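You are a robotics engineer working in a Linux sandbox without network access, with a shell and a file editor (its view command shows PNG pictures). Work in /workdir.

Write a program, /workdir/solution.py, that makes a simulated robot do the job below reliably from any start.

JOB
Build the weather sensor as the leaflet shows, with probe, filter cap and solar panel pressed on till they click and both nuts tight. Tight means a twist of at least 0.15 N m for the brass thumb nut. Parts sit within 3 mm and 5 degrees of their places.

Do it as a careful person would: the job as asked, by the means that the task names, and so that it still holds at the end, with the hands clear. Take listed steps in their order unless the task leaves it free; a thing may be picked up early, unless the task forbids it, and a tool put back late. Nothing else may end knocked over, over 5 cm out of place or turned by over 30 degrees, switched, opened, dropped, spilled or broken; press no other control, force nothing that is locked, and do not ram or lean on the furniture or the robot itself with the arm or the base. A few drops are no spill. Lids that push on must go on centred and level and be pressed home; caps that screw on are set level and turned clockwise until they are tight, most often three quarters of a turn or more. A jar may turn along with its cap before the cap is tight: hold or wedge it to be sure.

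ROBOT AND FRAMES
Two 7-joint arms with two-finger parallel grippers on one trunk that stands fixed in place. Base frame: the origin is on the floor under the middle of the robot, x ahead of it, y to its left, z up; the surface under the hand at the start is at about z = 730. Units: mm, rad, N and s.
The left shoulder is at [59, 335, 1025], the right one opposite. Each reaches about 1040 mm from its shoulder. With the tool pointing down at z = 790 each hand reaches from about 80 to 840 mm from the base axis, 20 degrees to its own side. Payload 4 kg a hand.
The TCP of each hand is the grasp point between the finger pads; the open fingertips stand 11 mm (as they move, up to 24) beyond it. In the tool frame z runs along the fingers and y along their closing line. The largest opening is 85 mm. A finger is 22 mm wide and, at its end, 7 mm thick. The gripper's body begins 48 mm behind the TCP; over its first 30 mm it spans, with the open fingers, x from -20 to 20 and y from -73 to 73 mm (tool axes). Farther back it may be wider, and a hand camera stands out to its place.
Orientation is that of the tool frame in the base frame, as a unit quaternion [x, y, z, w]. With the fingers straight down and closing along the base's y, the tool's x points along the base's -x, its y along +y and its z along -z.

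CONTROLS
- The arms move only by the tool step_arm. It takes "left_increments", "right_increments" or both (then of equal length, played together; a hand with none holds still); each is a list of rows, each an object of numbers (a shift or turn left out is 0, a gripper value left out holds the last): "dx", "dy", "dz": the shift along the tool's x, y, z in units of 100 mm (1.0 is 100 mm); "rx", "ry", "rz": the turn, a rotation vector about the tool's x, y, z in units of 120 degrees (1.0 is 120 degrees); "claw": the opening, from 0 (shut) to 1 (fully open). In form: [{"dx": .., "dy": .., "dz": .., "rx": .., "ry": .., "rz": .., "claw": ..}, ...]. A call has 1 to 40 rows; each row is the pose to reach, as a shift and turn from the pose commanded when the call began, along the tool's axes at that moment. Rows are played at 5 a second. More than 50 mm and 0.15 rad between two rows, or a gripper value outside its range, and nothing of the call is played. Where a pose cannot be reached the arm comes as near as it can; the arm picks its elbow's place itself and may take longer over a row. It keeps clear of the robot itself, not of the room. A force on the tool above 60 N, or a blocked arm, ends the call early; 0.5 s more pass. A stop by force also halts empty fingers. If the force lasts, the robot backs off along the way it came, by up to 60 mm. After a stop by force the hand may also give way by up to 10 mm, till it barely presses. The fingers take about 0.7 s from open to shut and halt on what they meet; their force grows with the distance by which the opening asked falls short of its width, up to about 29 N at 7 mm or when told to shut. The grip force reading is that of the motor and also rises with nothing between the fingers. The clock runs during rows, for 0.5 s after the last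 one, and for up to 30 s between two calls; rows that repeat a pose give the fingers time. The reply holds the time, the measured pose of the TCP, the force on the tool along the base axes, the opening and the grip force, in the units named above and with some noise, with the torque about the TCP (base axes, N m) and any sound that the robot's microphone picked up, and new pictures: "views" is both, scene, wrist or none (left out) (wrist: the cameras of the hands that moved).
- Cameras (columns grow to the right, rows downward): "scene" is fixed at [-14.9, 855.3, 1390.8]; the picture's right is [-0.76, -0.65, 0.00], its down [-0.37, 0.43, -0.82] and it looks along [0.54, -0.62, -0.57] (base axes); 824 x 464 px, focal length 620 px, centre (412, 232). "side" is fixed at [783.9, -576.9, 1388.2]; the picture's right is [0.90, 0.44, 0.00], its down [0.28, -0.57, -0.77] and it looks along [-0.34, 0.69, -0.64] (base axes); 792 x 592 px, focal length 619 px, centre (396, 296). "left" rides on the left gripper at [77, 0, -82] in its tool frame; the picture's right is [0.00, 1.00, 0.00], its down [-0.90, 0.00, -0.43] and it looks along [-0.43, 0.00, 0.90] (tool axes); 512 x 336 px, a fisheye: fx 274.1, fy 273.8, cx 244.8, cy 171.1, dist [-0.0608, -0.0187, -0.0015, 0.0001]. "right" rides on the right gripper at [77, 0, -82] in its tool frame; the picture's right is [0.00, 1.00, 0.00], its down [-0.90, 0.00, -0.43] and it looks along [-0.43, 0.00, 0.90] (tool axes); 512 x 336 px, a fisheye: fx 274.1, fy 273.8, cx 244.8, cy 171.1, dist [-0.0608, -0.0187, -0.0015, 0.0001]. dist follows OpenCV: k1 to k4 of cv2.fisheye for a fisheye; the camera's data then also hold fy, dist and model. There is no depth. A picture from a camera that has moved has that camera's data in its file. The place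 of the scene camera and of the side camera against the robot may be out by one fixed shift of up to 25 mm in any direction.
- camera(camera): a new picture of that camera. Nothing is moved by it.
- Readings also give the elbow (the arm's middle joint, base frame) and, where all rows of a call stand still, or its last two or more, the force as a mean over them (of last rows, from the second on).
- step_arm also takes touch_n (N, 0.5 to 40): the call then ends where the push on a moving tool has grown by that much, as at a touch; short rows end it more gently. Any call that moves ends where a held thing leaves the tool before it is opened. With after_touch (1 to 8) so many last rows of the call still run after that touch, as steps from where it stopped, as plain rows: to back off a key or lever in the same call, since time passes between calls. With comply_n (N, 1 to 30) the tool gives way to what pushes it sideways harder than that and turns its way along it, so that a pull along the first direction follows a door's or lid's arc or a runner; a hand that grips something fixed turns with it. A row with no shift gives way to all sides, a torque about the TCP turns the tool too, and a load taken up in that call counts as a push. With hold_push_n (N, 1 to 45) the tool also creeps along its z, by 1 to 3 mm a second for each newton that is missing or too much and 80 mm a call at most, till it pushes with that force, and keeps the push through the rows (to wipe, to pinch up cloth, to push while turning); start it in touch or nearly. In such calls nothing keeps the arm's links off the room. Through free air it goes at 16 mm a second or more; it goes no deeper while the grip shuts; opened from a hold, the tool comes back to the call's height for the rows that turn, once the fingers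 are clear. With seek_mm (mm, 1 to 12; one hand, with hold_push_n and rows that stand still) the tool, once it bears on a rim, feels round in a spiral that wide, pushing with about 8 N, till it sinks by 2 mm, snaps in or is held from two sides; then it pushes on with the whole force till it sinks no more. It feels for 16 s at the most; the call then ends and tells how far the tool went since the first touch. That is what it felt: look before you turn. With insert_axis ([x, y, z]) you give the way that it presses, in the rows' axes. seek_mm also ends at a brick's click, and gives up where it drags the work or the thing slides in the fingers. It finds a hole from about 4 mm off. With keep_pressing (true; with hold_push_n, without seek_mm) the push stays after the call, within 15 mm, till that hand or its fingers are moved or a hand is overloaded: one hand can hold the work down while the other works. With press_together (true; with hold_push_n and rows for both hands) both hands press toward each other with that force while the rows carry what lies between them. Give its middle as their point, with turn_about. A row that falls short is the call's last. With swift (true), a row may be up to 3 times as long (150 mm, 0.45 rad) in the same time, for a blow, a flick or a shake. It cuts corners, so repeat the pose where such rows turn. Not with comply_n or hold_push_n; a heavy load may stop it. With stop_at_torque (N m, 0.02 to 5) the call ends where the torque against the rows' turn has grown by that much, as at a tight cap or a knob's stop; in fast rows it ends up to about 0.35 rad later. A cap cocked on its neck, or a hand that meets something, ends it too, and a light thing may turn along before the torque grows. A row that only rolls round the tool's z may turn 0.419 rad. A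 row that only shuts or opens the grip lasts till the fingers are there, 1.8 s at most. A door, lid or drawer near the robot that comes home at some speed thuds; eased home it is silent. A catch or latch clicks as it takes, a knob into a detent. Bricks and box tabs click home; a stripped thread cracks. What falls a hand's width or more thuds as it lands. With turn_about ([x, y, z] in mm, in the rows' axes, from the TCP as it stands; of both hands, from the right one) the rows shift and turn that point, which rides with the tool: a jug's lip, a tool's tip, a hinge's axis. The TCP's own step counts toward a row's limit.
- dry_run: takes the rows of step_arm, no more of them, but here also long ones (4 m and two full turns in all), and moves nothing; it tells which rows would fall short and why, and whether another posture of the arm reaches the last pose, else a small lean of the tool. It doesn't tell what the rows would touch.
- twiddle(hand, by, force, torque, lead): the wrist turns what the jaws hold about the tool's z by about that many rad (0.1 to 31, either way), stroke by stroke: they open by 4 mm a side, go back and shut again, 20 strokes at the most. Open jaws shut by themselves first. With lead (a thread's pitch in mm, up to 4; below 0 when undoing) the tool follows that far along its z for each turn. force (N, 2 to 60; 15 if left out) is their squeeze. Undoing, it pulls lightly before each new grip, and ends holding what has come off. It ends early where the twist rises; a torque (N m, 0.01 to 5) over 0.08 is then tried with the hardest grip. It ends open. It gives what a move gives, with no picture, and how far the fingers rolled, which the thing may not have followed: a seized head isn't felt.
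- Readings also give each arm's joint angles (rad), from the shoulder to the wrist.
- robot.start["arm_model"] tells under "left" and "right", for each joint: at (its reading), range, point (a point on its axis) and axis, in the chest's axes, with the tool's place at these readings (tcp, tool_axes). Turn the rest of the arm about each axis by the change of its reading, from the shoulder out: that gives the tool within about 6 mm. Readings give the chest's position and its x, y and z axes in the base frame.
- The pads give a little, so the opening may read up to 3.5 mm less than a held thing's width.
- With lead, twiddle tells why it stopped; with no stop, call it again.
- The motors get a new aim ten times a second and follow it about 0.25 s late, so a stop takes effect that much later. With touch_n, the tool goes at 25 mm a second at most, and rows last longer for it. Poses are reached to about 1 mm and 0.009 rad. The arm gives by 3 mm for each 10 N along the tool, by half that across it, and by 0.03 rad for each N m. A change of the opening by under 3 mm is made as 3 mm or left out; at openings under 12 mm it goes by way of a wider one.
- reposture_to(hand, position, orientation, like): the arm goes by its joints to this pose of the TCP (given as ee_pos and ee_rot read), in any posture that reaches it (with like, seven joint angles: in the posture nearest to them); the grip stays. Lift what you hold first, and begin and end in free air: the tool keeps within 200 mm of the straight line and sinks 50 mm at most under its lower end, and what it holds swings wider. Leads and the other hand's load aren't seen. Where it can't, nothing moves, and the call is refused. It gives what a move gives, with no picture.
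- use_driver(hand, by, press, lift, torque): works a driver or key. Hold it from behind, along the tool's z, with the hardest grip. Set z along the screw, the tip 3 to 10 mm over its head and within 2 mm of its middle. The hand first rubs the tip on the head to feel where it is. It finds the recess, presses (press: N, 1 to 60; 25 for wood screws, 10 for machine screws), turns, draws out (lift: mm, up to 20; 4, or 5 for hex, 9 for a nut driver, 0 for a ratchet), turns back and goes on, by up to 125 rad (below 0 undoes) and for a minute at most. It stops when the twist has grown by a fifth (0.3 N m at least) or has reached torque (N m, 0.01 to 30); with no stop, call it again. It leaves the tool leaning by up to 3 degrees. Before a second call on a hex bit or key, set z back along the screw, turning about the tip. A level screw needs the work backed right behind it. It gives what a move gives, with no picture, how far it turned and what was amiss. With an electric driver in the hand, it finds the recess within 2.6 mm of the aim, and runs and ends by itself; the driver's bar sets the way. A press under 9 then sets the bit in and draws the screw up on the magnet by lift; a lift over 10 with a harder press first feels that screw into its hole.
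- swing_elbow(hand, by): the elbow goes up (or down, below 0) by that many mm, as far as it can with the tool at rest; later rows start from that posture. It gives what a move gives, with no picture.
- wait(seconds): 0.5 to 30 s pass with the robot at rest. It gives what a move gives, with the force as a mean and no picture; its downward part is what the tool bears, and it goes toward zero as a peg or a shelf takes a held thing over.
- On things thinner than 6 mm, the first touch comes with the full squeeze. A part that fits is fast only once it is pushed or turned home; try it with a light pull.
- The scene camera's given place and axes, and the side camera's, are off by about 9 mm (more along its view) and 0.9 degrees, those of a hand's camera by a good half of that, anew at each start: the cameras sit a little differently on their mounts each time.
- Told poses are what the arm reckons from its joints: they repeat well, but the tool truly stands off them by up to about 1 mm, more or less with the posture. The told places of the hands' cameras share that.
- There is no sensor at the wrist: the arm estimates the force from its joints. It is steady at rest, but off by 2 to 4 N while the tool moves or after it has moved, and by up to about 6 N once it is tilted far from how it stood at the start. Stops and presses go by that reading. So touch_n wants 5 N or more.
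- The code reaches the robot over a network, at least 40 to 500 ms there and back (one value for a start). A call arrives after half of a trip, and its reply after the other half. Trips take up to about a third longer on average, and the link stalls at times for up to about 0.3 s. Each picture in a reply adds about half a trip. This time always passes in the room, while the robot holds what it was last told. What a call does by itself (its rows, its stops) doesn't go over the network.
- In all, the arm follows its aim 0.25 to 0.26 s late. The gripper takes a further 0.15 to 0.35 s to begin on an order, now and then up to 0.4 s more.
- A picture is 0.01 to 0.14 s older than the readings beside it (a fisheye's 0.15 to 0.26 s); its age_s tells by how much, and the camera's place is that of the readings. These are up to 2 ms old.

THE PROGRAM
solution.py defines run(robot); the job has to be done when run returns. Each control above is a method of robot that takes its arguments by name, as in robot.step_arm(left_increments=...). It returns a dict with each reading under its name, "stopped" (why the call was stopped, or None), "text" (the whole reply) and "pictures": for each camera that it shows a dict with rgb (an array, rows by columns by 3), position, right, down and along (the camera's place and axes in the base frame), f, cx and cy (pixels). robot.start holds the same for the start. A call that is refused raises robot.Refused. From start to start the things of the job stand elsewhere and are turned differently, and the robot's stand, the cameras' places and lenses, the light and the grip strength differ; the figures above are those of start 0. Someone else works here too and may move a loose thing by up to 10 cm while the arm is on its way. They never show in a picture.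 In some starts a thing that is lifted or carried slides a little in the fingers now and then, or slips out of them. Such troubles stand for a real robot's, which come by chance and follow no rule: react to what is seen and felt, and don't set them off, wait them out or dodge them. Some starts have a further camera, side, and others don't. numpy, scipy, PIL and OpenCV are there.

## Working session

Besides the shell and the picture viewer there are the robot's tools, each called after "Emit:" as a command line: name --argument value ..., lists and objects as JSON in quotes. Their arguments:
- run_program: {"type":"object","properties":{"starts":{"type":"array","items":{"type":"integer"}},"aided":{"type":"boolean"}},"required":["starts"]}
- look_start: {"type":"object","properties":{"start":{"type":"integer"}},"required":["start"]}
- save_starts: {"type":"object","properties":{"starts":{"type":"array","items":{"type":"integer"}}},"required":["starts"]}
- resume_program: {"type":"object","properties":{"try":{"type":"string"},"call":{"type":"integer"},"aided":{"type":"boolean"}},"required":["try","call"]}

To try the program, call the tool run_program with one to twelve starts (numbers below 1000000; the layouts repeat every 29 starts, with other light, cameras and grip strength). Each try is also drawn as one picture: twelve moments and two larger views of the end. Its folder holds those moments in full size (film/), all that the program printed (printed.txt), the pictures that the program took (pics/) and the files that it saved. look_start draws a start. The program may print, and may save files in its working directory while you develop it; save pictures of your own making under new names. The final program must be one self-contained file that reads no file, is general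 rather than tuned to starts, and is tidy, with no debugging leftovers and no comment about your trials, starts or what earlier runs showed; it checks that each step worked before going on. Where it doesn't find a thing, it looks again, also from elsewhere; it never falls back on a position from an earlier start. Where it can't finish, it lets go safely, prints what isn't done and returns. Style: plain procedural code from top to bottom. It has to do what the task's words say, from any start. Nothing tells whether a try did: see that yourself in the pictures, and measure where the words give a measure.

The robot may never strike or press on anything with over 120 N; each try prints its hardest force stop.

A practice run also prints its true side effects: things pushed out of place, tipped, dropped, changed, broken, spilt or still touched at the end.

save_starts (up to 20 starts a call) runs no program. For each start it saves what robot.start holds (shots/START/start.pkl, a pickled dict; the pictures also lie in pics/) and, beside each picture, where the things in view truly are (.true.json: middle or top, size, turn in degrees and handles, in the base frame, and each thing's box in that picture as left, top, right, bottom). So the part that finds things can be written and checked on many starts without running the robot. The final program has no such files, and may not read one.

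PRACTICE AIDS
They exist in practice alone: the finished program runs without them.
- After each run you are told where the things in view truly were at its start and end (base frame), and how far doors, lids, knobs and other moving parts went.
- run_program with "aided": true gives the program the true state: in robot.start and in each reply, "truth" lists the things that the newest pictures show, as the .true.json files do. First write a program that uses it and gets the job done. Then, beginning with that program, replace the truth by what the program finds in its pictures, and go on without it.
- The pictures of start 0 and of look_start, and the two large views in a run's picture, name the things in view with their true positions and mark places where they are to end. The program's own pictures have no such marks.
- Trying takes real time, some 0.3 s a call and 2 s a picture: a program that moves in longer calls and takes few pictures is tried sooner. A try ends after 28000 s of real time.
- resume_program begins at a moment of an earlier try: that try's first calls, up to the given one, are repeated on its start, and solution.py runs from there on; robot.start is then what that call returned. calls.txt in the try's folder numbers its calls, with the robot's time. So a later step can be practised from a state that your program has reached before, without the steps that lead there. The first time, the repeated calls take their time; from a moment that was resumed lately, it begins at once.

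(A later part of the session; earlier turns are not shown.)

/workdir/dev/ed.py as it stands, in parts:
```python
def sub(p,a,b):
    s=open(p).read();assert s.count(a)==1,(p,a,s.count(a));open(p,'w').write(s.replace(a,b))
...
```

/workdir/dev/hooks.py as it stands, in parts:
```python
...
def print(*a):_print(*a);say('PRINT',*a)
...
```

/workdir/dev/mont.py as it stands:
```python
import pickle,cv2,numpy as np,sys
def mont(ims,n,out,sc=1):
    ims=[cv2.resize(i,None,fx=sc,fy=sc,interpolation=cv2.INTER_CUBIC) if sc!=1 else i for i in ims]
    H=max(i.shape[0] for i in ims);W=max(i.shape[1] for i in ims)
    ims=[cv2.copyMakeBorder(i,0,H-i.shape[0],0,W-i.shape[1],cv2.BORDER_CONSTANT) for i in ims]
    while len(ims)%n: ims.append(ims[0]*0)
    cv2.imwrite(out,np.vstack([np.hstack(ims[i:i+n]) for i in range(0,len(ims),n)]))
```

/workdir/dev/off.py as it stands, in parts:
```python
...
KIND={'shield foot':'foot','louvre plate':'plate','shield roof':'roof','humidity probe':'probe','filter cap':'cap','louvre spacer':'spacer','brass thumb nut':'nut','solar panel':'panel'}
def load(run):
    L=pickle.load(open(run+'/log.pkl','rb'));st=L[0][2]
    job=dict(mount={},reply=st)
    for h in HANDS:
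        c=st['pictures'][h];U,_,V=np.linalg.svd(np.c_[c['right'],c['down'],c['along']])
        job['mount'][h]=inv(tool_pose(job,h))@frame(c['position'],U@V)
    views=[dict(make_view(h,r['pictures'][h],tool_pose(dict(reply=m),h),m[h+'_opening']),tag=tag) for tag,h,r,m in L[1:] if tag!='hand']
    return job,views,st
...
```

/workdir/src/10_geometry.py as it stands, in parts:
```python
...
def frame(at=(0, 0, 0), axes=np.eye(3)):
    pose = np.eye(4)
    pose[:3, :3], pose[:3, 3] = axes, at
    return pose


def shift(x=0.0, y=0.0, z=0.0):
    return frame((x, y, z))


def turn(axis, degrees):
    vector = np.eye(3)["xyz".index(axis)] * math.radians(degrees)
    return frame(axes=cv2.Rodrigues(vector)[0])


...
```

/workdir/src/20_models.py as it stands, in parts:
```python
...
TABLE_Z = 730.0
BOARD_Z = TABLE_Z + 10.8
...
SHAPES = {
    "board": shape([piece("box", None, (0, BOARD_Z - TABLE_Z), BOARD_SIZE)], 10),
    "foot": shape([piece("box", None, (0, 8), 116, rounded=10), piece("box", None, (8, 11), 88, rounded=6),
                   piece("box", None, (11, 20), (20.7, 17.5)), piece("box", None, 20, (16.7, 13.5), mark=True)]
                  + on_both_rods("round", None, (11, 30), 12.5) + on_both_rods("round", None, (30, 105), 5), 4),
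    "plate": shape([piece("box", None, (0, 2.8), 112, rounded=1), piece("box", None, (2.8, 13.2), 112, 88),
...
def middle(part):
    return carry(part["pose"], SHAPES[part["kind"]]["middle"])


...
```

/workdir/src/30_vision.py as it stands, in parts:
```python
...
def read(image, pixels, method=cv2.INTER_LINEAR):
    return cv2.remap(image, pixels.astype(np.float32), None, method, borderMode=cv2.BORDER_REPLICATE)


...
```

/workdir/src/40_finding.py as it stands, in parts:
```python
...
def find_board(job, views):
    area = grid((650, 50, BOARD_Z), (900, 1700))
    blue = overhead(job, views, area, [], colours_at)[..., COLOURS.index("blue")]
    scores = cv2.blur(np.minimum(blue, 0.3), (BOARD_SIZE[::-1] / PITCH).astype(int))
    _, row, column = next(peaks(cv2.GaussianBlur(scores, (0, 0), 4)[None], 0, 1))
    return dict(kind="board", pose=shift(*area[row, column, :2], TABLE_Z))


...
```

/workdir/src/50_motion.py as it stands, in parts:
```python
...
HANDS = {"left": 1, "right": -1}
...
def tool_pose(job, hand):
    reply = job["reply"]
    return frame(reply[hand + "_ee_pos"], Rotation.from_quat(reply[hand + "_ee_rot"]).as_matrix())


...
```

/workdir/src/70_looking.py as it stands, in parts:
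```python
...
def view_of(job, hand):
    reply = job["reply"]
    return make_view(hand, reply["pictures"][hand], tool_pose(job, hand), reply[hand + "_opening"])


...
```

```bash
cd /workdir && cat src/80_handling.py src/90_building.py
```

```text
# ---------------------------------------------------------------- taking and setting down


def forget(job, part):
    job["loose"] = [other for other in job["loose"] if other is not part]


def lose(job, part):
    """Give up a part's place, and keep in mind where to look for it."""
    forget(job, part)
    job["lost"][part["kind"]] = middle(part)


def same_place(kind, a, b):
    off, centre = inv(a) @ b, SHAPES[kind]["middle"]
    turned = abs(heading(off)) if kind in KEYED and a[2, 2] > 0.9 else 0
    return norm(carry(off, centre) - centre) < 2.5 and angle(off[:3, 2], UP) < 8 and turned < 8


def refit(job, views, part):
    """A part that was found from afar, fitted to close views of it."""
    kind, others = part["kind"], scene(job, part)
    standing = abs(part["pose"][2, 2]) > 0.9999
    seen = best_fit(job, views, part, others, STANDING if standing else LOOSE, NEARBY[:5])
    if standing and kind == "nut" and len(views) > 1:
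        seen = max(seen, best_fit(job, views, turned_over(seen), others, STANDING, NEARBY[:5]), key=lambda p: p["score"])
    if not standing or (seen["score"] < 0.45 and len(views) > 1):
        seen = settle(job, views, seen, others)
    if kind == "cap":
        seen = dark_end_open(job, views, seen, others)
    if kind == "probe":
        seen = best_spin(job, views, seen, others, STANDING if seen["pose"][2, 2] > 0.9999 else LOOSE)
    return dict(seen, score=support(job, views[-1:], seen, others))


def inspect(job, part, way):
    """Hover over a part and fit it anew. Tell whether it lies as the way of taking it assumes."""
    hand, kind, views = way["hand"], part["kind"], part.get("views", [])[-2:]
    park(job, OTHER[hand])
    hover = shift(z=HOVER) @ way["pose"] @ way["hold"]["grip"]
    if not views and (part["pose"][2, 2] < 0.9999 or kind in ("probe", "nut")):
        roll = posture(job, hand, hover)[6]
        views.append(look_at(job, hand, middle(part), roll - math.copysign(1.5, roll)))
    travel(job, hand, hover, opening=spread(way["hold"]), rest=2, views="wrist")
    views.append(view_of(job, hand))
    seen = refit(job, views, part)
    note('inspect',kind,views,[seen],scene(job,part),'%.2f'%seen["score"],delta(part["pose"],seen["pose"]))
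    if seen["score"] < FAINT.get(kind, 0.35):
        lose(job, part)
        raise RuntimeError(f"the {kind} is not where it was")
    as_assumed = same_place(kind, part["pose"], seen["pose"])
    way["pose"] = seen["pose"] @ inv(part["pose"]) @ way["pose"]
    if kind in ROUND and abs(seen["pose"][2, 2]) < 0.995:
        way["pose"] = min(levelled(seen), key=lambda pose: norm(pose - way["pose"]))
    part.update(seen, views=views)
    return as_assumed


def grasp(job, part, way):
    """Take hold of the part below the hand, and lift it."""
    hand, hold, grip = way["hand"], way["hold"], way["pose"] @ way["hold"]["grip"]
    lose(job, part)
    unhindered(move(job, hand, shift(z=HOVER - 8) @ grip))
    if lower(job, hand, grip, np.linspace(HOVER - 13, 0, 10), 9) and job["aim"][hand][2, 3] > grip[2, 3] + 3:
        raise RuntimeError(f"the fingers met something on the way to the {part['kind']}")
    tool = tool_pose(job, hand)
    opening = play(job, hand, [job["aim"][hand]] * 2, opening=0)[hand + "_opening"]
    note('grasp',opening,delta(grip,tool))
    if not hold["width"] - 4 < opening < hold["width"] + 2:
        raise RuntimeError(f"the fingers shut to {opening:.0f} mm on the {part['kind']}")
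    off = to_step(inv(tool) @ grip) * [1, 0, 1, 0, 1, 0]
    job["held"] = dict(kind=part["kind"], hand=hand, hold=dict(hold, grip=hold["grip"] @ inv(from_step(off))))
    del job["lost"][part["kind"]]
    rise(job, hand, 6 if part["kind"] == "foot" else HOVER)


def load(job):
    """The held part, where it is now."""
    held = job["held"]
    return dict(kind=held["kind"], pose=tool_pose(job, held["hand"]) @ inv(held["hold"]["grip"]))


def release(job):
    """Let go; the part counts as lost until its place is confirmed."""
    held = job["held"]
    lose(job, load(job))
    job["held"] = None
    play(job, held["hand"], [job["aim"][held["hand"]]] * 2, opening=spread(held["hold"]))


def set_down(job, goal):
    hand, kind, tool = job["held"]["hand"], job["held"]["kind"], goal @ job["held"]["hold"]["grip"]
    if kind == "foot":
        move(job, hand, shift(z=6) @ tool, pace=4, touch_n=8)
        touched = lower(job, hand, job["aim"][hand], np.arange(-1.5, -10, -1.5), 5)
    else:
        travel(job, hand, shift(z=25) @ tool, rest=1)
        touched = lower(job, hand, tool, [20, 15, 11, 8, *np.arange(6, -4, -1.5)], 6)
    note('set down',touched,delta(tool,tool_pose(job,hand)))
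    release(job)
    rise(job, hand, 50)
    if kind != "foot":
        del job["lost"][kind]
        job["loose"].append(dict(kind=kind, pose=goal))


def recover(job):
    """After a mishap: set down what is still held, and get both hands clear."""
    held = job["held"]
    if held:
        job["reply"] = job["robot"].wait(seconds=1)
        if job["reply"][held["hand"] + "_opening"] < 2:
            lose(job, load(job))
            job["held"] = None
        else:
            way = plan(job, load(job), None, dict(held, pose=load(job)["pose"]))
            spot = free_spots(job, relief(job, None), load(job))[0]
            straight_down = stance(job, held["hand"], (*spot, BOARD_Z + 28), 0.0) @ inv(held["hold"]["grip"])
            set_down(job, way["goal"] if way else straight_down)
    for hand in HANDS:
        if job["aim"][hand][2, 3] < TRAVEL_Z - 10:
            if job["reply"][hand + "_grip_force"] > 5:
                play(job, hand, [job["aim"][hand]] * 2, opening=job["reply"][hand + "_opening"] + 9)
            move(job, hand, aloft(job, hand, job["aim"][hand]), pace=15)


# ---------------------------------------------------------------- building

DECK = 13.2
# Each step of the leaflet: the part, and its seat in the foot's axes.
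STEPS = [("probe", shift(z=11)), ("cap", shift(z=43.5))]
for deck in (32.5, 53, 73.5):
    STEPS += [("plate", shift(z=deck - DECK)), ("spacer", shift(-ROD_X, 0, deck)), ("spacer", shift(ROD_X, 0, deck))]
STEPS += [("roof", shift(z=94 - DECK)), ("nut", shift(-ROD_X, 0, 94)), ("nut", shift(ROD_X, 0, 94)),
          ("panel", shift(z=94))]
# How far above its seat a pressed part begins to enter, and a nut meets the thread.
PRESSED = {"probe": 9, "cap": 11.5, "panel": 12}
THREAD = 6.0
# The degrees that the fingers can turn a nut beside the roof's socket, and the twist (N m) that it is tightened to.
STROKE, TWIST = 70, 0.27
ON_ROD = [0.6, 0.6, 3, 0.01, 0.01, 0.02]
# Where a part may have slid to between the fingers, in the tool's axes.
SLIDES = [shift(x, 0, z) @ turn("y", tilt) for x in (0, -3, 3) for z in (0, 4, 8, 12) for tilt in (0, -7, 7)]


def entry_height(kind, seat):
    return PRESSED.get(kind, ROD_TOP - seat[2, 3] - (DECK - 2.5 if kind in SQUARES else 0))


def check_grip(job, view):
    """Measure how the held part sits between the fingers."""
    held, part, axes = job["held"], load(job), view["tool"][:3, :3]
    kind, others = held["kind"], scene(job)
    spin = 0.1 if kind == "probe" else 0.005
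    seen = best_fit(job, [view], part, others, [2, 0.5, 0.1, 0.003, 0.005, spin], NEARBY[:1], axes)
    if kind == "probe" and not held.get("checked"):
        seen = best_spin(job, [view], part, others, [2, 0.5, 0.1, 0.003, 0.005, spin], axes)
        seen["score"] = support(job, [view], seen, others)
    if seen["score"] < 0.55:
        slid = best_fit(job, [view], seen, others, [3, 0.5, 2, 0.003, 0.03, spin], SLIDES, axes)
        seen = slid if slid["score"] > 1.25 * seen["score"] + 0.03 else seen
    note('grip',[view],[seen],[],'%.2f'%seen["score"],delta(frame(middle(part),axes),seen["pose"]@inv(part["pose"])@frame(middle(part),axes)))
    if seen["score"] > FAINT.get(kind, 0.3):
        held.update(hold=dict(held["hold"], grip=inv(seen["pose"]) @ view["tool"]), checked=True)
    if not held.get("checked") or angle(held["hold"]["grip"][:3, 2], -UP) > 6:
        raise RuntimeError(f"the {kind} sits askew between the fingers")


def aim_at_seat(job, seat, wary):
    """Bring the held part just over its seat, and return the tool's pose with the part seated."""
    held = job["held"]
    hand, kind, entry = held["hand"], held["kind"], entry_height(held["kind"], seat)
    clear = max(ROD_TOP - seat[2, 3], entry) + 14

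    def over_seat(height):
        return shift(z=height) @ job["foot"]["pose"] @ seat @ held["hold"]["grip"]

    # From aside, the probe shows against the white foot, and a plate leaves the foot in sight.
    aside = shift(60, 20) if kind == "probe" else shift(-70 if kind in SQUARES and wary else 0)
    travel(job, hand, over_seat(clear) @ aside, rest=2, views="wrist")
    check_grip(job, view_of(job, hand))
    if kind not in SQUARES or wary:
        check_foot(job, dict(view_of(job, hand), load=load(job)))
    if kind == "probe":
        if effort(job, relief(job, None), hand, held["hold"], job["foot"]["pose"] @ seat, clear) == math.inf:
            raise RuntimeError("the probe is turned between the fingers")
    if kind in ("probe", "cap") or wary:
        unhindered(move(job, hand, over_seat(clear)))
        unhindered(move(job, hand, over_seat(entry + 6), pace=5, touch_n=9, rest=2, views="wrist"))
        check_grip(job, view_of(job, hand))
        if kind not in SQUARES:
            check_foot(job, dict(view_of(job, hand), load=load(job)))
    move_exactly(job, hand, over_seat(entry + 4))
    return job["aim"][hand] @ inv(tool_pose(job, hand)) @ over_seat(0)


def insert(job, seated, entry):
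    """Lower the held part to its seat, feeling for the hole and pressing where it must. Tell whether it went on."""
    hand, kind = job["held"]["hand"], job["held"]["kind"]
    rest = THREAD if kind == "nut" else 0

    def height():
        return tool_pose(job, hand)[2, 3] - seated[2, 3]

    heights = [entry + 2.5]
    while heights[-1] > rest - 7:
        heights.append(heights[-1] - (4.5 if rest + 7 < heights[-1] < entry - 4 else 1.5))
    job["clicked"] = False
    touched = lower(job, hand, seated, heights, 6)
    note('down',touched,round(height(),1),'of',round(entry,1))
    if touched and kind in PRESSED:
        play(job, hand, [job["aim"][hand]] * 12, hold_push_n=12 if job["clicked"] else 20, comply_n=3)
        note('pressed',round(height(),1))
        if not job["clicked"]:
            play(job, hand, [job["aim"][hand]] * 12, hold_push_n=28, seek_mm=3)
            note('sought',round(height(),1))
        return job["clicked"] or height() < entry - 5
    if touched and height() > max(rest + 3, entry - 8):
        play(job, hand, [job["aim"][hand]] * 15, hold_push_n=6, seek_mm=3)
        note('sought',round(height(),1))
    return touched and height() < rest + (3 if kind == "nut" else 7)


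def on_seat(job, views, kind, seat):
    """A part as the views show it on its seat or on the way down to it; None where they don't."""
    part = dict(kind=kind, pose=job["foot"]["pose"] @ seat)
    heights = [shift(z=z) for z in np.arange(0, entry_height(kind, seat), 3)]
    for offsets in (heights[:3], heights):
        seen = best_fit(job, views, part, scene(job), ON_ROD, offsets)
        seen["height"] = (middle(seen) - middle(part))[2]
        note('on seat',views,[seen],scene(job),'%.2f'%seen["score"],delta(part["pose"],seen["pose"]))
        if seen["score"] > FAINT.get(kind, 0.35) and seen["height"] > -3:
            return seen
    return None


def confirm(job, views, kind, seat):
    """Tell whether the views show the part in its place; if so, it counts as built on from here."""
    seen = on_seat(job, views, kind, seat)
    if seen is None:
        return False
    del job["lost"][kind]
    if seen["height"] > PRESSED.get(kind, 3 + THREAD * (kind == "nut")):
        job["loose"].append(seen)
        return False
    job["foot"]["riders"].append(dict(kind=kind, pose=seat @ shift(z=seen["height"] * (kind == "nut"))))
    return True


def put_on(job, seat):
    """Put the held part on its seat, let go, and tell whether it is there."""
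    hand, kind = job["held"]["hand"], job["held"]["kind"]
    for attempt in range(3):
        if insert(job, aim_at_seat(job, seat, attempt + job["mishaps"] > 0), entry_height(kind, seat)):
            break
    else:
        raise RuntimeError(f"the {kind} does not go on")
    release(job)
    rise(job, hand, max(50, ROD_TOP - seat[2, 3] + 10), rest=2, views="wrist")
    view = view_of(job, hand)
    check_foot(job, view, dict(kind=kind, pose=seat))
    return confirm(job, [view], kind, seat)


def nut_grip(job, seat):
    """Look at the last nut from above. Return the tool's pose for a grip on it beside the socket, and its height."""
    hand, foot = job["builder"], job["foot"]
    grips = [turn("z", yaw) @ holds("nut")[0]["grip"] for yaw in (0, 180)]
    grip = min(grips, key=lambda pose: abs(posture(job, hand, foot["pose"] @ seat @ pose)[6]))
    travel(job, hand, shift(z=45) @ foot["pose"] @ seat @ grip, opening=32, rest=2, views="wrist")
    view = view_of(job, hand)
    check_foot(job, view)
    seen = best_fit(job, [view], dict(kind="nut", pose=foot["pose"] @ seat), [], ON_ROD, [shift(z=z) for z in (0, 3, 6)])
    off = (inv(foot["pose"] @ seat) @ seen["pose"])[:3, 3]
    note('nut',[view],[seen],[],'%.2f'%seen["score"],off.round(1))
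    if seen["score"] < 0.3:
        raise RuntimeError("the nut is not seen on its rod")
    return foot["pose"] @ seat @ shift(*off[:2]) @ grip, off[2]


def run_down(job, seat):
    """Give a nut most of its turns in long strokes, with the fingertips just above the roof's socket."""
    hand = job["builder"]
    start = stance(job, hand, nut_grip(job, seat)[0][:3, 3] + 6 * UP, -2.6 * HANDS[hand])
    travel(job, hand, shift(z=15) @ start)
    unhindered(move(job, hand, start, pace=5, touch_n=9))
    job["foot"]["riders"][-1].update(pose=seat, run_down=True)
    for stroke in range(6):
        unhindered(roll_by(job, hand, -298 * (stroke > 0), opening=28))
        reply = roll_by(job, hand, 298, opening=17)
        note('long',reply[hand+'_force'],reply[hand+'_opening'],(tool_pose(job,hand)-start)[:3,3].round(1),reply['time'])
        if reply["stopped"] or reply[hand + "_opening"] < 19:
            break
    roll_by(job, hand, 0, opening=28)


def tighten(job, seat):
    """Turn a nut till the twist keeps rising as soon as the fingers turn, and see that it is down."""
    place_foot(job)
    if not job["foot"]["riders"][-1].get("run_down"):
        run_down(job, seat)
    hand, centre, held_fast = job["builder"], nut_grip(job, seat)[0], []
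    unhindered(move(job, hand, centre, pace=5, touch_n=9))
    for _ in range(24):
        last = sum(held_fast[-3:]) >= 2
        back, up = heading(inv(job["aim"][hand]) @ centre) - STROKE / 2, centre[2, 3] - job["aim"][hand][2, 3]
        unhindered(roll_by(job, hand, back, up, opening=27.5, swift=True))
        if roll_by(job, hand, 0, opening=0)[hand + "_opening"] < 19:
            raise RuntimeError("the fingers missed the nut")
        # The push keeps the foot from turning along.
        start = job["aim"][hand]
        reply = roll_by(job, hand, STROKE, hold_push_n=10, stop_at_torque=TWIST * (1.6 if last else 1))
        held_fast.append(bool(reply["stopped"]) and heading(inv(start) @ tool_pose(job, hand)) < STROKE / 2)
        note('stroke','%.0f'%heading(inv(start) @ tool_pose(job, hand)),(tool_pose(job,hand)-centre)[:3,3].round(1),reply[hand+'_force'],reply[hand+'_wrist_torque'][2],reply['time'])
        if last:
            break
    roll_by(job, hand, 0, opening=27.5)
    if nut_grip(job, seat)[1] > 3 or not (last or job["mishaps"]):
        raise RuntimeError("the nut is not tight yet")
    return True


def push_home(job):
    """Press on the last part with the shut fingertips, and tell whether it clicked or is at its seat."""
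    place_foot(job)
    hand, rider = job["builder"], job["foot"]["riders"][-1]
    top = job["foot"]["pose"] @ rider["pose"] @ frame(2 * SHAPES[rider["kind"]]["middle"] + fingertip(0) * UP)
    tool = min((top @ turn(axis, 180) for axis in "xy"), key=lambda pose: strain(job, hand, pose))
    travel(job, hand, shift(z=20) @ tool, opening=0, rest=4)
    lower(job, hand, tool, np.arange(18, -5, -2), 6)
    play(job, hand, [job["aim"][hand]] * 12, hold_push_n=32)
    height = tool_pose(job, hand)[2, 3] - tool[2, 3]
    note('pushed',round(height,1),job["clicked"])
    rise(job, hand, 60)
    if not job["clicked"] and abs(height) > 1.5:
        raise RuntimeError(f"the {rider['kind']} does not click home")
    return True


def place_foot(job):
    """Find the foot again if it is lost, and draw it in if a rod is out of reach. Tell whether all is well."""
    if "foot" in job["lost"]:
        find_foot_again(job)
    foot = job["foot"]
    rods = carry(foot["pose"], [(-ROD_X, 0, 0), (ROD_X, 0, 0)])
    if foot["riders"] or norm((rods - shoulder(job, job["builder"]))[:, :2], axis=1).max() < ROD_REACH + 3:
        return True
    fetch(job, [foot], None)
    return False


def fetch(job, parts, seat):
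    """Move one of some parts to its seat or nearer; failing that, a part in its way. Tell whether one is seated."""
    neighbours = [other for other in job["loose"]
                  if 1 < norm(middle(other) - middle(parts[0])) < SHAPES[other["kind"]]["radius"] + 100]
    neighbours.sort(key=lambda other: clearance([other], middle(parts[0])[None])[0])
    for part, goal in [(part, seat) for part in parts] + [(other, None) for other in neighbours if job["mishaps"] > 1]:
        way = plan(job, part, None if goal is None else job["foot"]["pose"] @ goal)
        if way:
            break
    else:
        lose(job, parts[0])
        raise RuntimeError(f"there is no way to take the {parts[0]['kind']}")
    note('PLAN',part["kind"],middle(part).round(),'tilt %.0f'%angle(part["pose"][:3,2],UP),way["hand"],way["purpose"],'lean',way["hold"]["lean"],'cost %.1f'%way["cost"])
    if not inspect(job, part, way):
        return False
    grasp(job, part, way)
    if way["purpose"] == "seat":
        return put_on(job, inv(job["foot"]["pose"]) @ way["goal"])
    set_down(job, way["goal"])
    return False


def bring(job, kind, seat):
    """Do the next thing that it takes to get a part of a kind on its seat, and tell whether it is there."""
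    if not place_foot(job):
        return False
    for lost, around in list(job["lost"].items()):
        views = []
        if norm((around - middle(job["foot"]))[:2]) < 130:
            views = foot_views(job, (-0.7, 0.9))
            check_foot(job, views[-1], dict(kind=kind, pose=seat))
            if lost == kind and confirm(job, views, kind, seat):
                return True
        if lost in job["lost"]:
            job["loose"] += search(job, lost, around, views)
            del job["lost"][lost]
    parts = [part for part in job["loose"] if part["kind"] == kind]
    if not parts:
        search_everywhere(job)
        return False
    parts.sort(key=lambda part: norm(middle(part) - middle(job["foot"])) - 300 * ("views" in part))
    return fetch(job, parts, seat)


def persist(job, action, *args):
    """Repeat an action till it tells that it is done, getting the hands clear after each mishap."""
    job["mishaps"], troubled = 0, False
    for _ in range(30):
        try:
            if troubled:
                recover(job)
            troubled = False
            if action(job, *args):
                return
        except (RuntimeError, job["robot"].Refused) as mishap:
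            print(f"Trying again: {mishap}.")
            job["mishaps"], troubled = job["mishaps"] + 1, True
            if job["mishaps"] > 8:
                break
    raise LookupError("too much went wrong")


def install(job, kind, seat):
    persist(job, bring, kind, seat)
    if kind in PRESSED and not job["clicked"]:
        persist(job, push_home)
    if kind == "nut":
        persist(job, tighten, seat)
    job["clicked"] = False


def run(robot):
    job = dict(robot=robot, start=robot.start, reply=robot.start, aim={}, mount={}, loose=[], lost={}, held=None,
               surveys=0, mishaps=0, clicked=False)
    for hand in HANDS:
        lens = robot.start["pictures"][hand]
        left, _, right = np.linalg.svd(np.c_[lens["right"], lens["down"], lens["along"]])
        job["aim"][hand] = tool_pose(job, hand)
        job["mount"][hand] = inv(job["aim"][hand]) @ frame(lens["position"], left @ right)
    steps = list(STEPS)
    try:
        persist(job, take_stock)
        while steps:
            install(job, *steps[0])
            steps.pop(0)
        print("The weather sensor is built.")
    except LookupError as reason:
        print(f"Stopped, as {reason}. Not done: {', '.join(kind for kind, _ in steps)}.")
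    try:
        recover(job)
        for hand in HANDS:
            park(job, hand)
    except (RuntimeError, robot.Refused) as mishap:
        print(f"The hands are not clear: {mishap}.")
```

```bash
cd /workdir && cat dev/build.py dev/hooks.py dev/t25.py dev/off.py dev/ed.py dev/show.py dev/log.sh; ls dev tmp runs shots/0
```

```text
import sys,glob,base64,zlib
a=dict(x.split('=') for x in sys.argv[1:] if '=' in x)
s=''.join(open(f).read() for f in sorted(glob.glob('/workdir/src/*.py')))
s+=open('/workdir/dev/hooks.py').read()
s+='STOP_AT=%s\nRESUME=%r\n'%(a.get('stop',99),base64.b64encode(zlib.compress(open(a['resume'],'rb').read())).decode() if 'resume' in a else None)
if 'extra' in a:s+=open(a['extra']).read()
open('/workdir/solution.py','w').write(s);compile(s,'solution.py','exec')


# ======== development hooks
import pickle,time,traceback,base64,zlib
DEV=dict(job=None,calls=0,n=0,t0=time.time(),views=[],log=[])
def say(*a):
    DEV['log'].append(' '.join(str(x) for x in a))
    with open('log.txt','a') as f:f.write(DEV['log'][-1]+'\n')
def note(*a):
    isl=lambda x:isinstance(x,list) and all(isinstance(y,dict) for y in x);lists=[x for x in a if isl(x)];rest=[x for x in a if not isl(x)]
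    if len(lists)==3:
        job=DEV['job'];DEV['n']+=1
        pickle.dump(dict(views=[dict(id=v['id'],load=v['load']) for v in lists[0]],parts=lists[1],others=lists[2],mount=job['mount'],text=rest),open('n%03d.pkl'%DEV['n'],'wb'));rest.append('n%d'%DEV['n'])
    say(' ',*rest)
_mv=make_view
def make_view(hand,picture,tool,opening):
    v=_mv(hand,picture,tool,opening)
    if DEV.get('last') is picture:v['id']=len(DEV['views'])-1;return v
    DEV['last']=picture;v['id']=len(DEV['views']);DEV['views'].append(1)
    pickle.dump((hand,picture,tool,opening),open('v%03d.pkl'%v['id'],'wb'));return v
class Spy:
    def __init__(s,r):s.r=r;s.start=dict(r.start,pictures={h:dict(position=[0,0,0],right=[1,0,0],down=[0,1,0],along=[0,0,1]) for h in HANDS}) if RESUME else r.start;s.Refused=r.Refused
    def __getattr__(s,n):
        def f(**k):
            try:r=getattr(s.r,n)(**k)
            except s.r.Refused as e:
                DEV['calls']+=1;say('   !',DEV['calls'],n,'REFUSED',e);raise
            DEV['calls']+=1
            x=[l for l in r['text'].split('\n') if l.strip() and not l.startswith(('left_','right_','chest','time')) and 'joints allow' not in l]
            h=k.get('hand') or ('left' if 'left_increments' in k else 'right')
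            if x or r.get('stopped'):say('   !',DEV['calls'],n,'t%s'%r.get('time'),'STOP' if r.get('stopped') else '',' | '.join(x)[:600],'F',r.get(h+'_force'),'T',r.get(h+'_wrist_torque'),'op',r.get(h+'_opening'))
            return r
        return f
def delta(a,b):return ' '.join('%.1f'%x for x in to_step(inv(a)@b)*[1,1,1,57.3,57.3,57.3]).replace('-0.0','0').replace('0.0','0')
def stock(job):return ' '.join('%s:%.0f:%.2f'%(p['kind'],angle(p['pose'][:3,2],UP),p['score']) for p in job['loose'])
_print=print
def print(*a):_print(*a);say('PRINT',*a)
_ts,_in,_run=take_stock,install,run
def state(job):
    d={k:v for k,v in job.items() if k not in('robot','reply','start')}
    d['loose']=[{k:v for k,v in p.items() if k!='views'} for p in d['loose']];d['foot']={k:v for k,v in d['foot'].items() if k!='views'}
    return d|dict(start={k:job['start'][k] for k in('arm_model','chest position')})
def take_stock(job):
    DEV['job']=job
    if RESUME:
        DEV['calls'],old=pickle.loads(zlib.decompress(base64.b64decode(RESUME)));job.update(old);return True
    r=_ts(job);say('stock',stock(job));return r
def install(job,kind,seat):
    k=DEV['step']=DEV.get('step',-1)+1
    if k<len(job['foot']['riders']):return
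    if k>=STOP_AT:raise SystemExit
    pickle.dump((DEV['calls'],state(job)),open('job%02d.pkl'%k,'wb'))
    say('STEP',k,kind,'call',DEV['calls'],'t',job['reply']['time'],'real %.0f'%(time.time()-DEV['t0']));return _in(job,kind,seat)
def run(robot):
    try:_run(Spy(robot))
    except SystemExit:pass
    except Exception:say(traceback.format_exc()[-900:]);_print('CRASH')
    say('END riders',len(DEV['job']['foot']['riders']),'t',DEV['job']['reply']['time'],'real %.0f'%(time.time()-DEV['t0']));_print(DEV['log'][-1])
exec(open('/workdir/dev/off.py').read())
import json
for s in range(int(sys.argv[1]),29,2):
    st=pickle.load(open('shots/%d/start.pkl'%s,'rb'))
    T={}
    for f in glob.glob('shots/%d/pics/*.true.json'%s):
        for t in json.load(open(f))['things']:T[t['name'],tuple(t['centre'])]=t
    parts=[]
    cal=[r for r in glob.glob('runs/00[56]_start*') if int(r.split('start')[1])%29==s]
    cp=pickle.load(open(cal[0]+'/cal.pkl','rb'))['parts'] if cal else []
    for t in T.values():
        if 'board' in t['name'] and 'blue' in t['name']:board=dict(kind='board',pose=shift(*t['centre'][:2],TABLE_Z))
        if t['name'] not in KIND:continue
        k=KIND[t['name']];c=np.array(t['centre'])
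        if t['tilt']==0:p=shift(*c[:2],BOARD_Z if t['foot_top_z'][0]>735 else TABLE_Z)@turn('z',t['yaw'])
        else:
            m=[q for q in cp if q['kind']==k and norm(middle(q)-c)<10]
            if m:p=frame(c-middle(m[0]))@m[0]['pose']
            elif t['tilt']<12:p=shift(*c[:2],BOARD_Z)@turn('z',t['yaw'])
            else:p=frame(c)@turn('z',t['yaw'])@turn('y',t['tilt'])@frame(-SHAPES[k]['middle'])
        parts.append(dict(kind=k,pose=p))
    job=dict(start=st,board=board,foot=dict([p for p in parts if p['kind']=='foot'][0],riders=[]),loose=[p for p in parts if p['kind']!='foot'],builder='left',mishaps=0)
    out=[];t0=time.time()
    rods = carry(job['foot']["pose"], [(-ROD_X, 0, 0), (ROD_X, 0, 0)]);rr=norm((rods - shoulder(job, 'left'))[:, :2], axis=1).max()
    if rr>ROD_REACH+3:
        w=plan(job,job['foot'],None);out.append('FOOT %.0f %s'%(rr,w and (w['goal']-job['foot']['pose'])[:2,3].round()))
        if w:job['foot']['pose']=w['goal']
    for kind,seat in STEPS:
        for it in range(5):
            ps=sorted([p for p in job['loose'] if p['kind']==kind],key=lambda p:norm(middle(p)-middle(job['foot']))-300*p.get('v',0))
            if not ps:out.append(kind+' absent');break
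            for p in ps:
                w=plan(job,p,job['foot']['pose']@seat)
                if w:break
            tl=angle(p['pose'][:3,2],UP);forget(job,p)
            if not w:out.append('[%s t%.0f NONE %s]'%(kind,tl,middle(p).round()));break
            if (w['purpose']!='seat' and tl>12) or w['cost']>7:out.append('[%s t%.0f %s %s L%d c%.0f]'%(kind,tl,w['hand'][0],w['purpose'],w['hold']['lean'],w['cost']))
            elif w['purpose']!='seat':out.append('.')
            if w['purpose']=='seat':break
            job['loose'].append(dict(kind=kind,pose=w['goal'],v=1))
        else:out.append(kind+' LOOP')
        job['foot']['riders'].append(dict(kind=kind,pose=seat))
    print(s,''.join(out),'%.0fs'%(time.time()-t0),flush=True)
import os;os.environ['OPENBLAS_NUM_THREADS']='1'
import glob,pickle,time,sys
exec(''.join(open(f).read() for f in sorted(glob.glob('/workdir/src/*.py'))))
cv2.setNumThreads(1)
sys.path.insert(0,'/workdir/dev')
from mont import mont
np.set_printoptions(suppress=True,linewidth=200)
KIND={'shield foot':'foot','louvre plate':'plate','shield roof':'roof','humidity probe':'probe','filter cap':'cap','louvre spacer':'spacer','brass thumb nut':'nut','solar panel':'panel'}
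def load(run):
    L=pickle.load(open(run+'/log.pkl','rb'));st=L[0][2]
    job=dict(mount={},reply=st)
    for h in HANDS:
        c=st['pictures'][h];U,_,V=np.linalg.svd(np.c_[c['right'],c['down'],c['along']])
        job['mount'][h]=inv(tool_pose(job,h))@frame(c['position'],U@V)
    views=[dict(make_view(h,r['pictures'][h],tool_pose(dict(reply=m),h),m[h+'_opening']),tag=tag) for tag,h,r,m in L[1:] if tag!='hand']
    return job,views,st
def true_parts(st):
    return [dict(kind=KIND[t['name']],pose=shift(*t['centre'][:2],BOARD_Z if t['foot_top_z'][0]>735 else TABLE_Z)@turn('z',t['yaw'])) for t in st['truth'] if t['tilt']==0]
def draw(job,view,parts,others=None,size=None,pad=12,sc=2,dots=True):
    U=[]
    for p in parts:
        e=visible_edges(job,view,p,[o for o in (parts if others is None else others) if o is not p])
        U.append(project(view,carry(inv(camera(job,view))@p['pose'],e[:,:3])))
    U=np.vstack(U);x0=y0=0;im=view['lens']['rgb'][:,:,::-1]
    if size and len(U):
        c=(U.min(0)+U.max(0))/2;r=np.ptp(U,axis=0).max()/2+pad
        x0,y0=np.maximum(c-r,0).astype(int);x1,y1=(c+r).astype(int);im=im[y0:y1,x0:x1];sc=size/(2*r+1)
    im=cv2.resize(np.ascontiguousarray(im),None,fx=sc,fy=sc,interpolation=cv2.INTER_CUBIC)
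    for p in U if dots else (): cv2.circle(im,tuple((((p-[x0,y0]+.5)*sc-.5)*16).astype(int)),14,(0,0,255),-1,cv2.LINE_AA,4)
    return im
def loadc(run):
    job,views,st=load(run);c=pickle.load(open(run+'/cal.pkl','rb'));job.update(c);return job,views,st
def crop(job,v,at,r,size=110,im=None):
    L=carry(inv(camera(job,v)),np.array(at,float));u=project(v,L);s=size/(2*r*274/norm(L))
    M=np.array([[s,0,size/2-s*u[0]],[0,s,size/2-s*u[1]]])
    return cv2.warpAffine(np.ascontiguousarray(v['lens']['rgb'][:,:,::-1]) if im is None else im,M,(size,size),flags=cv2.INTER_CUBIC)
def getview(run,i):
    h,p,t,o=pickle.load(open('%s/v%03d.pkl'%(run,i),'rb'));return dict(make_view(h,p,t,o),id=i)
def getnote(run,n):
    d=pickle.load(open('%s/n%03d.pkl'%(run,n),'rb'));d['views']=[dict(getview(run,v['id']),load=v['load']) for v in d['views']];return d
def getjob(run,k): return pickle.load(open('%s/job%02d.pkl'%(run,k),'rb'))[1]
def note(*a):pass
def delta(a,b):return ' '.join('%.1f'%x for x in to_step(inv(a)@b)*[1,1,1,57.3,57.3,57.3])
def stock(job):return ''
def sub(p,a,b):
    s=open(p).read();assert s.count(a)==1,(p,a,s.count(a));open(p,'w').write(s.replace(a,b))
def between(p,a,b,new):
    s=open(p).read();i=s.index(a);j=s.index(b,i) if b else len(s);open(p,'w').write(s[:i]+new+s[j:])
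import glob
G,M,V,F,MO,P,L,H,B=[(glob.glob('/workdir/src/%d0_*'%i) or [None])[0] for i in range(1,10)]
exec(open('/workdir/dev/off.py').read())
run=glob.glob('runs/'+sys.argv[1])[0];ims=[];size=450
for a in sys.argv[2:]:
    if a[0]=='s':size=int(a[1:]);continue
    if a[0]=='v':ims.append(getview(run,int(a[1:]))['lens']['rgb'][:,:,::-1]);continue
    d=getnote(run,int(a.rstrip('r')))
    ims+=[draw(d,v,d['parts'],d['others']+d['parts'],size=size,dots=a[-1]!='r') for v in d['views']]
mont(ims,max(1,min(len(ims),1850//max(i.shape[1] for i in ims))),'tmp/a.png')
#!/bin/bash
sed -f /workdir/dev/short.sed /workdir/runs/$1/log.txt | grep -v "^ *[~^]" | sed 's/ step_arm / /; s/ T \[[^]]*\]//; s/np.float64//g' | cut -c1-${2:-200}
dev:
board0.py
build.py
ed.py
hand.py
hooks.py
kin0.py
lib0.py
lint.py
log.sh
measure.py
measure2.py
mont.py
off.py
ov2.py
overview.py
short.sed
show.py
t1.py
t10.py
t11.py
t2.py
t20.py
t21.py
t22.py
t23.py
t24.py
t25.py
t3.py
t4.py
t5.py
t6.py
t7.py
t8.py
t9.py
vis0.py

runs:
003_start0
004_start2
004_start7
005_start0
006_start30
006_start32
006_start34
006_start37
006_start38
006_start41
006_start42
006_start45
006_start49
006_start50
006_start55
006_start57
007_start2
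007_start4
008_start17
008_start2
008_start24
008_start4
009_start4
010_start4
011_start4
012_start4
013_start4
014_start4
015_start4

shots/0:
pics
start.pkl

tmp:
a.png
b.png
job12.pkl
k.py
o0
o1
o1.txt
o2.txt
o3.txt
o4.txt
src_v1
x1.py
```

```bash
cd /workdir && python - <<'E'
exec(open('dev/ed.py').read())
sub('dev/t25.py',"    for t in T.values():\n        if 'board' in t['name'] and 'blue' in t['name']:board=dict(kind='board',pose=shift(*t['centre'][:2],TABLE_Z))\n","""    j0=dict(mount={},reply=st)
    for h in HANDS:
        c=st['pictures'][h];U,_,V=np.linalg.svd(np.c_[c['right'],c['down'],c['along']])
        j0['mount'][h]=inv(tool_pose(j0,h))@frame(c['position'],U@V)
    board=find_board(j0,[view_of(j0,h) for h in HANDS])
    bx=min((621,671,721),key=lambda x:abs(x-board['pose'][0,3]));board['pose'][0,3]=bx
    for t in T.values():
""")
E
(python dev/t25.py 0 > tmp/o1.txt 2>&1 & python dev/t25.py 1 > tmp/o2.txt 2>&1; wait); cat tmp/o1.txt tmp/o2.txt | sort -n
```

```text
0 [panel t52 NONE [ 805. -133.  744.]] 7s
1 [cap t95 r lie L90 c10][cap t90 l stand L-30 c6]..... 11s
2 ..... 8s
3 FOOT 709 [-31.   5.]........nut LOOP. 10s
4 . 6s
5 [spacer t89 r stand L-30 c8].. 8s
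6 [probe t90 l stand L52 c9].... 8s
7 ... 7s
8 ..[panel t25 NONE [ 797. -188.  747.]] 6s
9 ...... 10s
10 [cap t89 NONE [ 446. -206.  738.]]...... 9s
11 [cap t89 r stand L52 c12].[spacer t90 NONE [442.  97. 736.]]. 8s
12 .....[nut t7 l seat L0 c7]. 8s
13 . 6s
14 . 6s
15 . 7s
16 [probe t92 l lie L-90 c6][probe t90 l stand L-52 c6]...[panel t0 NONE [ 800. -182.  741.]] 9s
17 .... 7s
18 ... 7s
19 [spacer t90 l stand L-30 c9]. 8s
20 [cap t92 l lie L-120 c14][cap t90 l lie L-90 c6][cap t90 l lie L-90 c6][cap t90 l lie L-90 c6][cap t90 l lie L-90 c6]cap LOOP[spacer t89 r stand L-30 c9]..[nut t178 r lie L-120 c13][nut t90 l stand L-30 c6].. 14s
21 [probe t89 l lie L-90 c6][probe t90 l lie L-90 c6][probe t90 l lie L-90 c6][probe t90 l lie L-90 c6][probe t90 l lie L-90 c6]probe LOOP[cap t89 l stand L52 c7]... 11s
22 ...... 9s
23 [spacer t90 l stand L60 c9]..... 9s
24 .. 7s
25 [probe t90 l stand L52 c6]. 7s
26 ...[nut t55 r stand L-20 c5]. 8s
27 ....[spacer t90 r stand L60 c12]....spacer LOOP......nut LOOP. 17s
28 [probe t91 l stand L-52 c8].[spacer t92 l stand L-30 c7]..[spacer t90 r stand L60 c7][roof t0 l stand L30 c8]. 9s
```

```bash
cd /workdir && cat > dev/lay.py <<'E'
exec(open('/workdir/dev/off.py').read())
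import json
def layout(s):
    st=pickle.load(open('shots/%d/start.pkl'%s,'rb'))
    T={}
    for f in glob.glob('shots/%d/pics/*.true.json'%s):
        for t in json.load(open(f))['things']:T[t['name'],tuple(t['centre'])]=t
    parts=[]
    cal=[r for r in glob.glob('runs/00[56]_start*') if int(r.split('start')[1])%29==s]
    cp=pickle.load(open(cal[0]+'/cal.pkl','rb'))['parts'] if cal else []
    j0=dict(mount={},reply=st)
    for h in HANDS:
        c=st['pictures'][h];U,_,V=np.linalg.svd(np.c_[c['right'],c['down'],c['along']])
        j0['mount'][h]=inv(tool_pose(j0,h))@frame(c['position'],U@V)
    board=find_board(j0,[view_of(j0,h) for h in HANDS]);raw=board['pose'][:2,3].copy()
    bx=min((621,671,721),key=lambda x:abs(x-board['pose'][0,3]));board['pose'][0,3]=bx
    if cal:
        c=pickle.load(open(cal[0]+'/cal.pkl','rb'))
        if 'board' in c:board=c['board']
    for t in T.values():
        if t['name'] not in KIND:continue
        k=KIND[t['name']];c=np.array(t['centre'])
        if t['tilt']==0:p=shift(*c[:2],BOARD_Z if t['foot_top_z'][0]>735 else TABLE_Z)@turn('z',t['yaw'])
        else:
            m=[q for q in cp if q['kind']==k and norm(middle(q)-c)<10]
            if m:p=frame(c-middle(m[0]))@m[0]['pose']
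            elif t['tilt']<12:p=shift(*c[:2],BOARD_Z)@turn('z',t['yaw'])
            else:p=frame(c)@turn('z',t['yaw'])@turn('y',t['tilt'])@frame(-SHAPES[k]['middle'])
        parts.append(dict(kind=k,pose=p))
    job=dict(start=st,board=board,raw=raw,cal=bool(cal),foot=dict([p for p in parts if p['kind']=='foot'][0],riders=[]),loose=[p for p in parts if p['kind']!='foot'],builder='left',mishaps=0,T=T)
    return job
E
cat > dev/t26.py <<'E'
exec(open('/workdir/dev/lay.py').read())
for s in range(29):
    j=layout(s)
    print(s,j['cal'],j['raw'].round(),j['board']['pose'][:2,3].round(),middle(j['foot'])[:2].round(),[(p['kind'],*middle(p).round().astype(int).tolist()) for p in j['loose'] if abs(middle(p)[0]-j['board']['pose'][0,3])>150 or abs(middle(p)[1]-j['board']['pose'][1,3])>388])
print([t['name'] for t in j['T'].values()])
E
python dev/t26.py
```

```text
0 True [622. 128.] [622. 135.] [563. 135.] [('plate', 540, 551, 750), ('spacer', 459, 50, 750), ('probe', 446, 277, 752), ('cap', 463, -178, 751), ('panel', 805, -133, 744)]
1 True [668.  42.] [671.  35.] [613.  35.] [('spacer', 494, 59, 739), ('plate', 569, 446, 751), ('spacer', 500, -199, 739), ('spacer', 467, -25, 739), ('probe', 516, 219, 763), ('cap', 486, 109, 738)]
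2 False [624.  86.] [621.  86.] [563.  85.] [('spacer', 408, 81, 739), ('spacer', 465, -135, 750), ('probe', 446, 284, 752), ('nut', 432, -117, 737)]
3 True [670. 132.] [671. 136.] [717. 157.] [('plate', 599, 551, 750), ('spacer', 484, 119, 739), ('spacer', 467, 10, 739), ('spacer', 496, 70, 739), ('probe', 489, 332, 752), ('nut', 511, -62, 748)]
4 False [626. 180.] [621. 180.] [563. 185.] [('plate', 465, 512, 752), ('probe', 436, 294, 752), ('cap', 432, 76, 740), ('nut', 446, -105, 737)]
5 True [620. 132.] [622. 134.] [563. 135.] [('spacer', 434, 91, 736), ('spacer', 464, -150, 750), ('cap', 450, 41, 740), ('nut', 441, -98, 737)]
6 False [668. 126.] [671. 126.] [613. 135.] [('spacer', 490, -17, 739), ('spacer', 500, 81, 739), ('probe', 485, 316, 738), ('nut', 494, -75, 737)]
7 False [678. 182.] [671. 182.] [613. 185.] [('spacer', 480, 135, 739), ('plate', 553, 587, 752), ('probe', 481, 374, 752), ('cap', 483, 176, 740), ('nut', 484, 37, 737)]
8 True [614.  80.] [621.  85.] [563.  85.] [('cap', 446, 146, 740), ('nut', 445, -202, 737), ('panel', 797, -188, 747)]
9 True [670.  98.] [672.  85.] [613.  85.] [('plate', 495, 425, 751), ('spacer', 485, -67, 739), ('probe', 467, 230, 752)]
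10 False [630.  84.] [621.  84.] [563.  85.] [('plate', 474, 474, 752), ('spacer', 437, -24, 739), ('spacer', 425, 124, 739), ('probe', 443, 175, 752), ('cap', 446, -206, 738)]
11 False [626. 190.] [621. 190.] [608. 227.] [('spacer', 442, 97, 736), ('probe', 423, 283, 752), ('cap', 437, -78, 738), ('nut', 429, 18, 737)]
12 True [718. 232.] [722. 235.] [663. 235.] [('plate', 613, 645, 750), ('probe', 541, 426, 752), ('cap', 508, 301, 740), ('nut', 550, -38, 739), ('nut', 547, 170, 738)]
13 True [618. 180.] [620. 185.] [563. 185.] [('cap', 413, 182, 740), ('nut', 449, 5, 739), ('nut', 467, 128, 748)]
14 False [614. 184.] [621. 184.] [567. 220.] [('spacer', 412, 132, 739), ('plate', 477, 578, 752), ('spacer', 443, -69, 739), ('probe', 462, 375, 763), ('cap', 432, 70, 740), ('nut', 460, 155, 748)]
15 False [620. 126.] [621. 126.] [563. 135.] [('plate', 524, 555, 752), ('spacer', 416, 112, 739), ('spacer', 441, -45, 739), ('probe', 435, 277, 752), ('cap', 462, -195, 751)]
16 True [626.  74.] [622.  86.] [563.  85.] [('plate', 495, 483, 750), ('spacer', 414, -15, 739), ('probe', 435, 234, 738), ('nut', 410, 97, 737), ('nut', 465, -240, 748), ('panel', 800, -182, 741)]
17 False [714. 178.] [721. 178.] [663. 185.] [('spacer', 560, 152, 750), ('spacer', 541, 113, 739), ('probe', 512, 342, 752), ('cap', 528, 257, 740), ('nut', 562, -121, 748)]
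18 False [622.  78.] [621.  78.] [563.  85.] [('plate', 540, 497, 752), ('spacer', 447, -80, 739), ('probe', 465, 259, 763)]
19 False [620. 132.] [621. 132.] [563. 135.] [('spacer', 426, 130, 739), ('spacer', 446, -126, 736), ('probe', 405, 250, 752), ('cap', 464, -197, 751), ('nut', 410, 32, 737), ('nut', 424, -58, 737)]
20 True [626.  70.] [621.  85.] [563.  85.] [('spacer', 451, -7, 739), ('spacer', 773, 212, 750), ('plate', 526, 505, 749), ('spacer', 446, 74, 736), ('probe', 469, 176, 763), ('cap', 448, -204, 738), ('nut', 426, 34, 737)]
21 True [618.  80.] [621.  86.] [563.  85.] [('plate', 598, 493, 751), ('spacer', 444, -137, 739), ('spacer', 419, -2, 739), ('probe', 428, 230, 738), ('cap', 444, -180, 738), ('nut', 412, 39, 737), ('panel', 771, -172, 752)]
22 False [674. 132.] [671. 132.] [613. 135.] [('plate', 498, 487, 752), ('probe', 494, 218, 752), ('cap', 469, 170, 740)]
23 False [624.  86.] [621.  86.] [563.  85.] [('spacer', 411, 75, 739), ('plate', 555, 492, 752), ('spacer', 464, -240, 750), ('spacer', 431, 49, 736), ('probe', 460, 271, 763), ('cap', 429, -68, 740)]
24 False [672. 228.] [671. 228.] [613. 235.] [('spacer', 510, 100, 750), ('spacer', 485, 187, 739), ('spacer', 477, 70, 739), ('spacer', 454, 190, 739), ('probe', 493, 338, 752), ('cap', 515, 65, 751)]
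25 False [624. 182.] [621. 182.] [563. 185.] [('plate', 457, 551, 752), ('spacer', 467, -128, 750), ('spacer', 422, 185, 739), ('spacer', 433, 124, 739), ('probe', 420, 314, 738), ('cap', 416, 64, 740)]
26 True [626.  78.] [621.  85.] [563.  85.] [('spacer', 445, 103, 739), ('probe', 437, 268, 752), ('nut', 449, -53, 740)]
27 False [722.  28.] [721.  28.] [663.  35.] [('spacer', 535, -43, 739), ('plate', 670, 443, 752), ('spacer', 534, -261, 736), ('spacer', 562, 105, 750), ('probe', 522, 182, 752), ('cap', 536, -93, 740), ('nut', 533, -162, 737)]
28 True [714.  80.] [721.  85.] [663.  85.] [('spacer', 562, 10, 750), ('spacer', 549, 108, 736), ('spacer', 532, -215, 736), ('probe', 526, 221, 738), ('nut', 524, 29, 737)]
['shield foot', 'louvre plate', 'louvre spacer', 'louvre spacer', 'louvre plate', 'louvre spacer', 'louvre spacer', 'louvre plate', 'louvre spacer', 'louvre spacer', 'shield roof', 'humidity probe', 'filter cap', 'brass thumb nut', 'brass thumb nut', 'solar panel']
```

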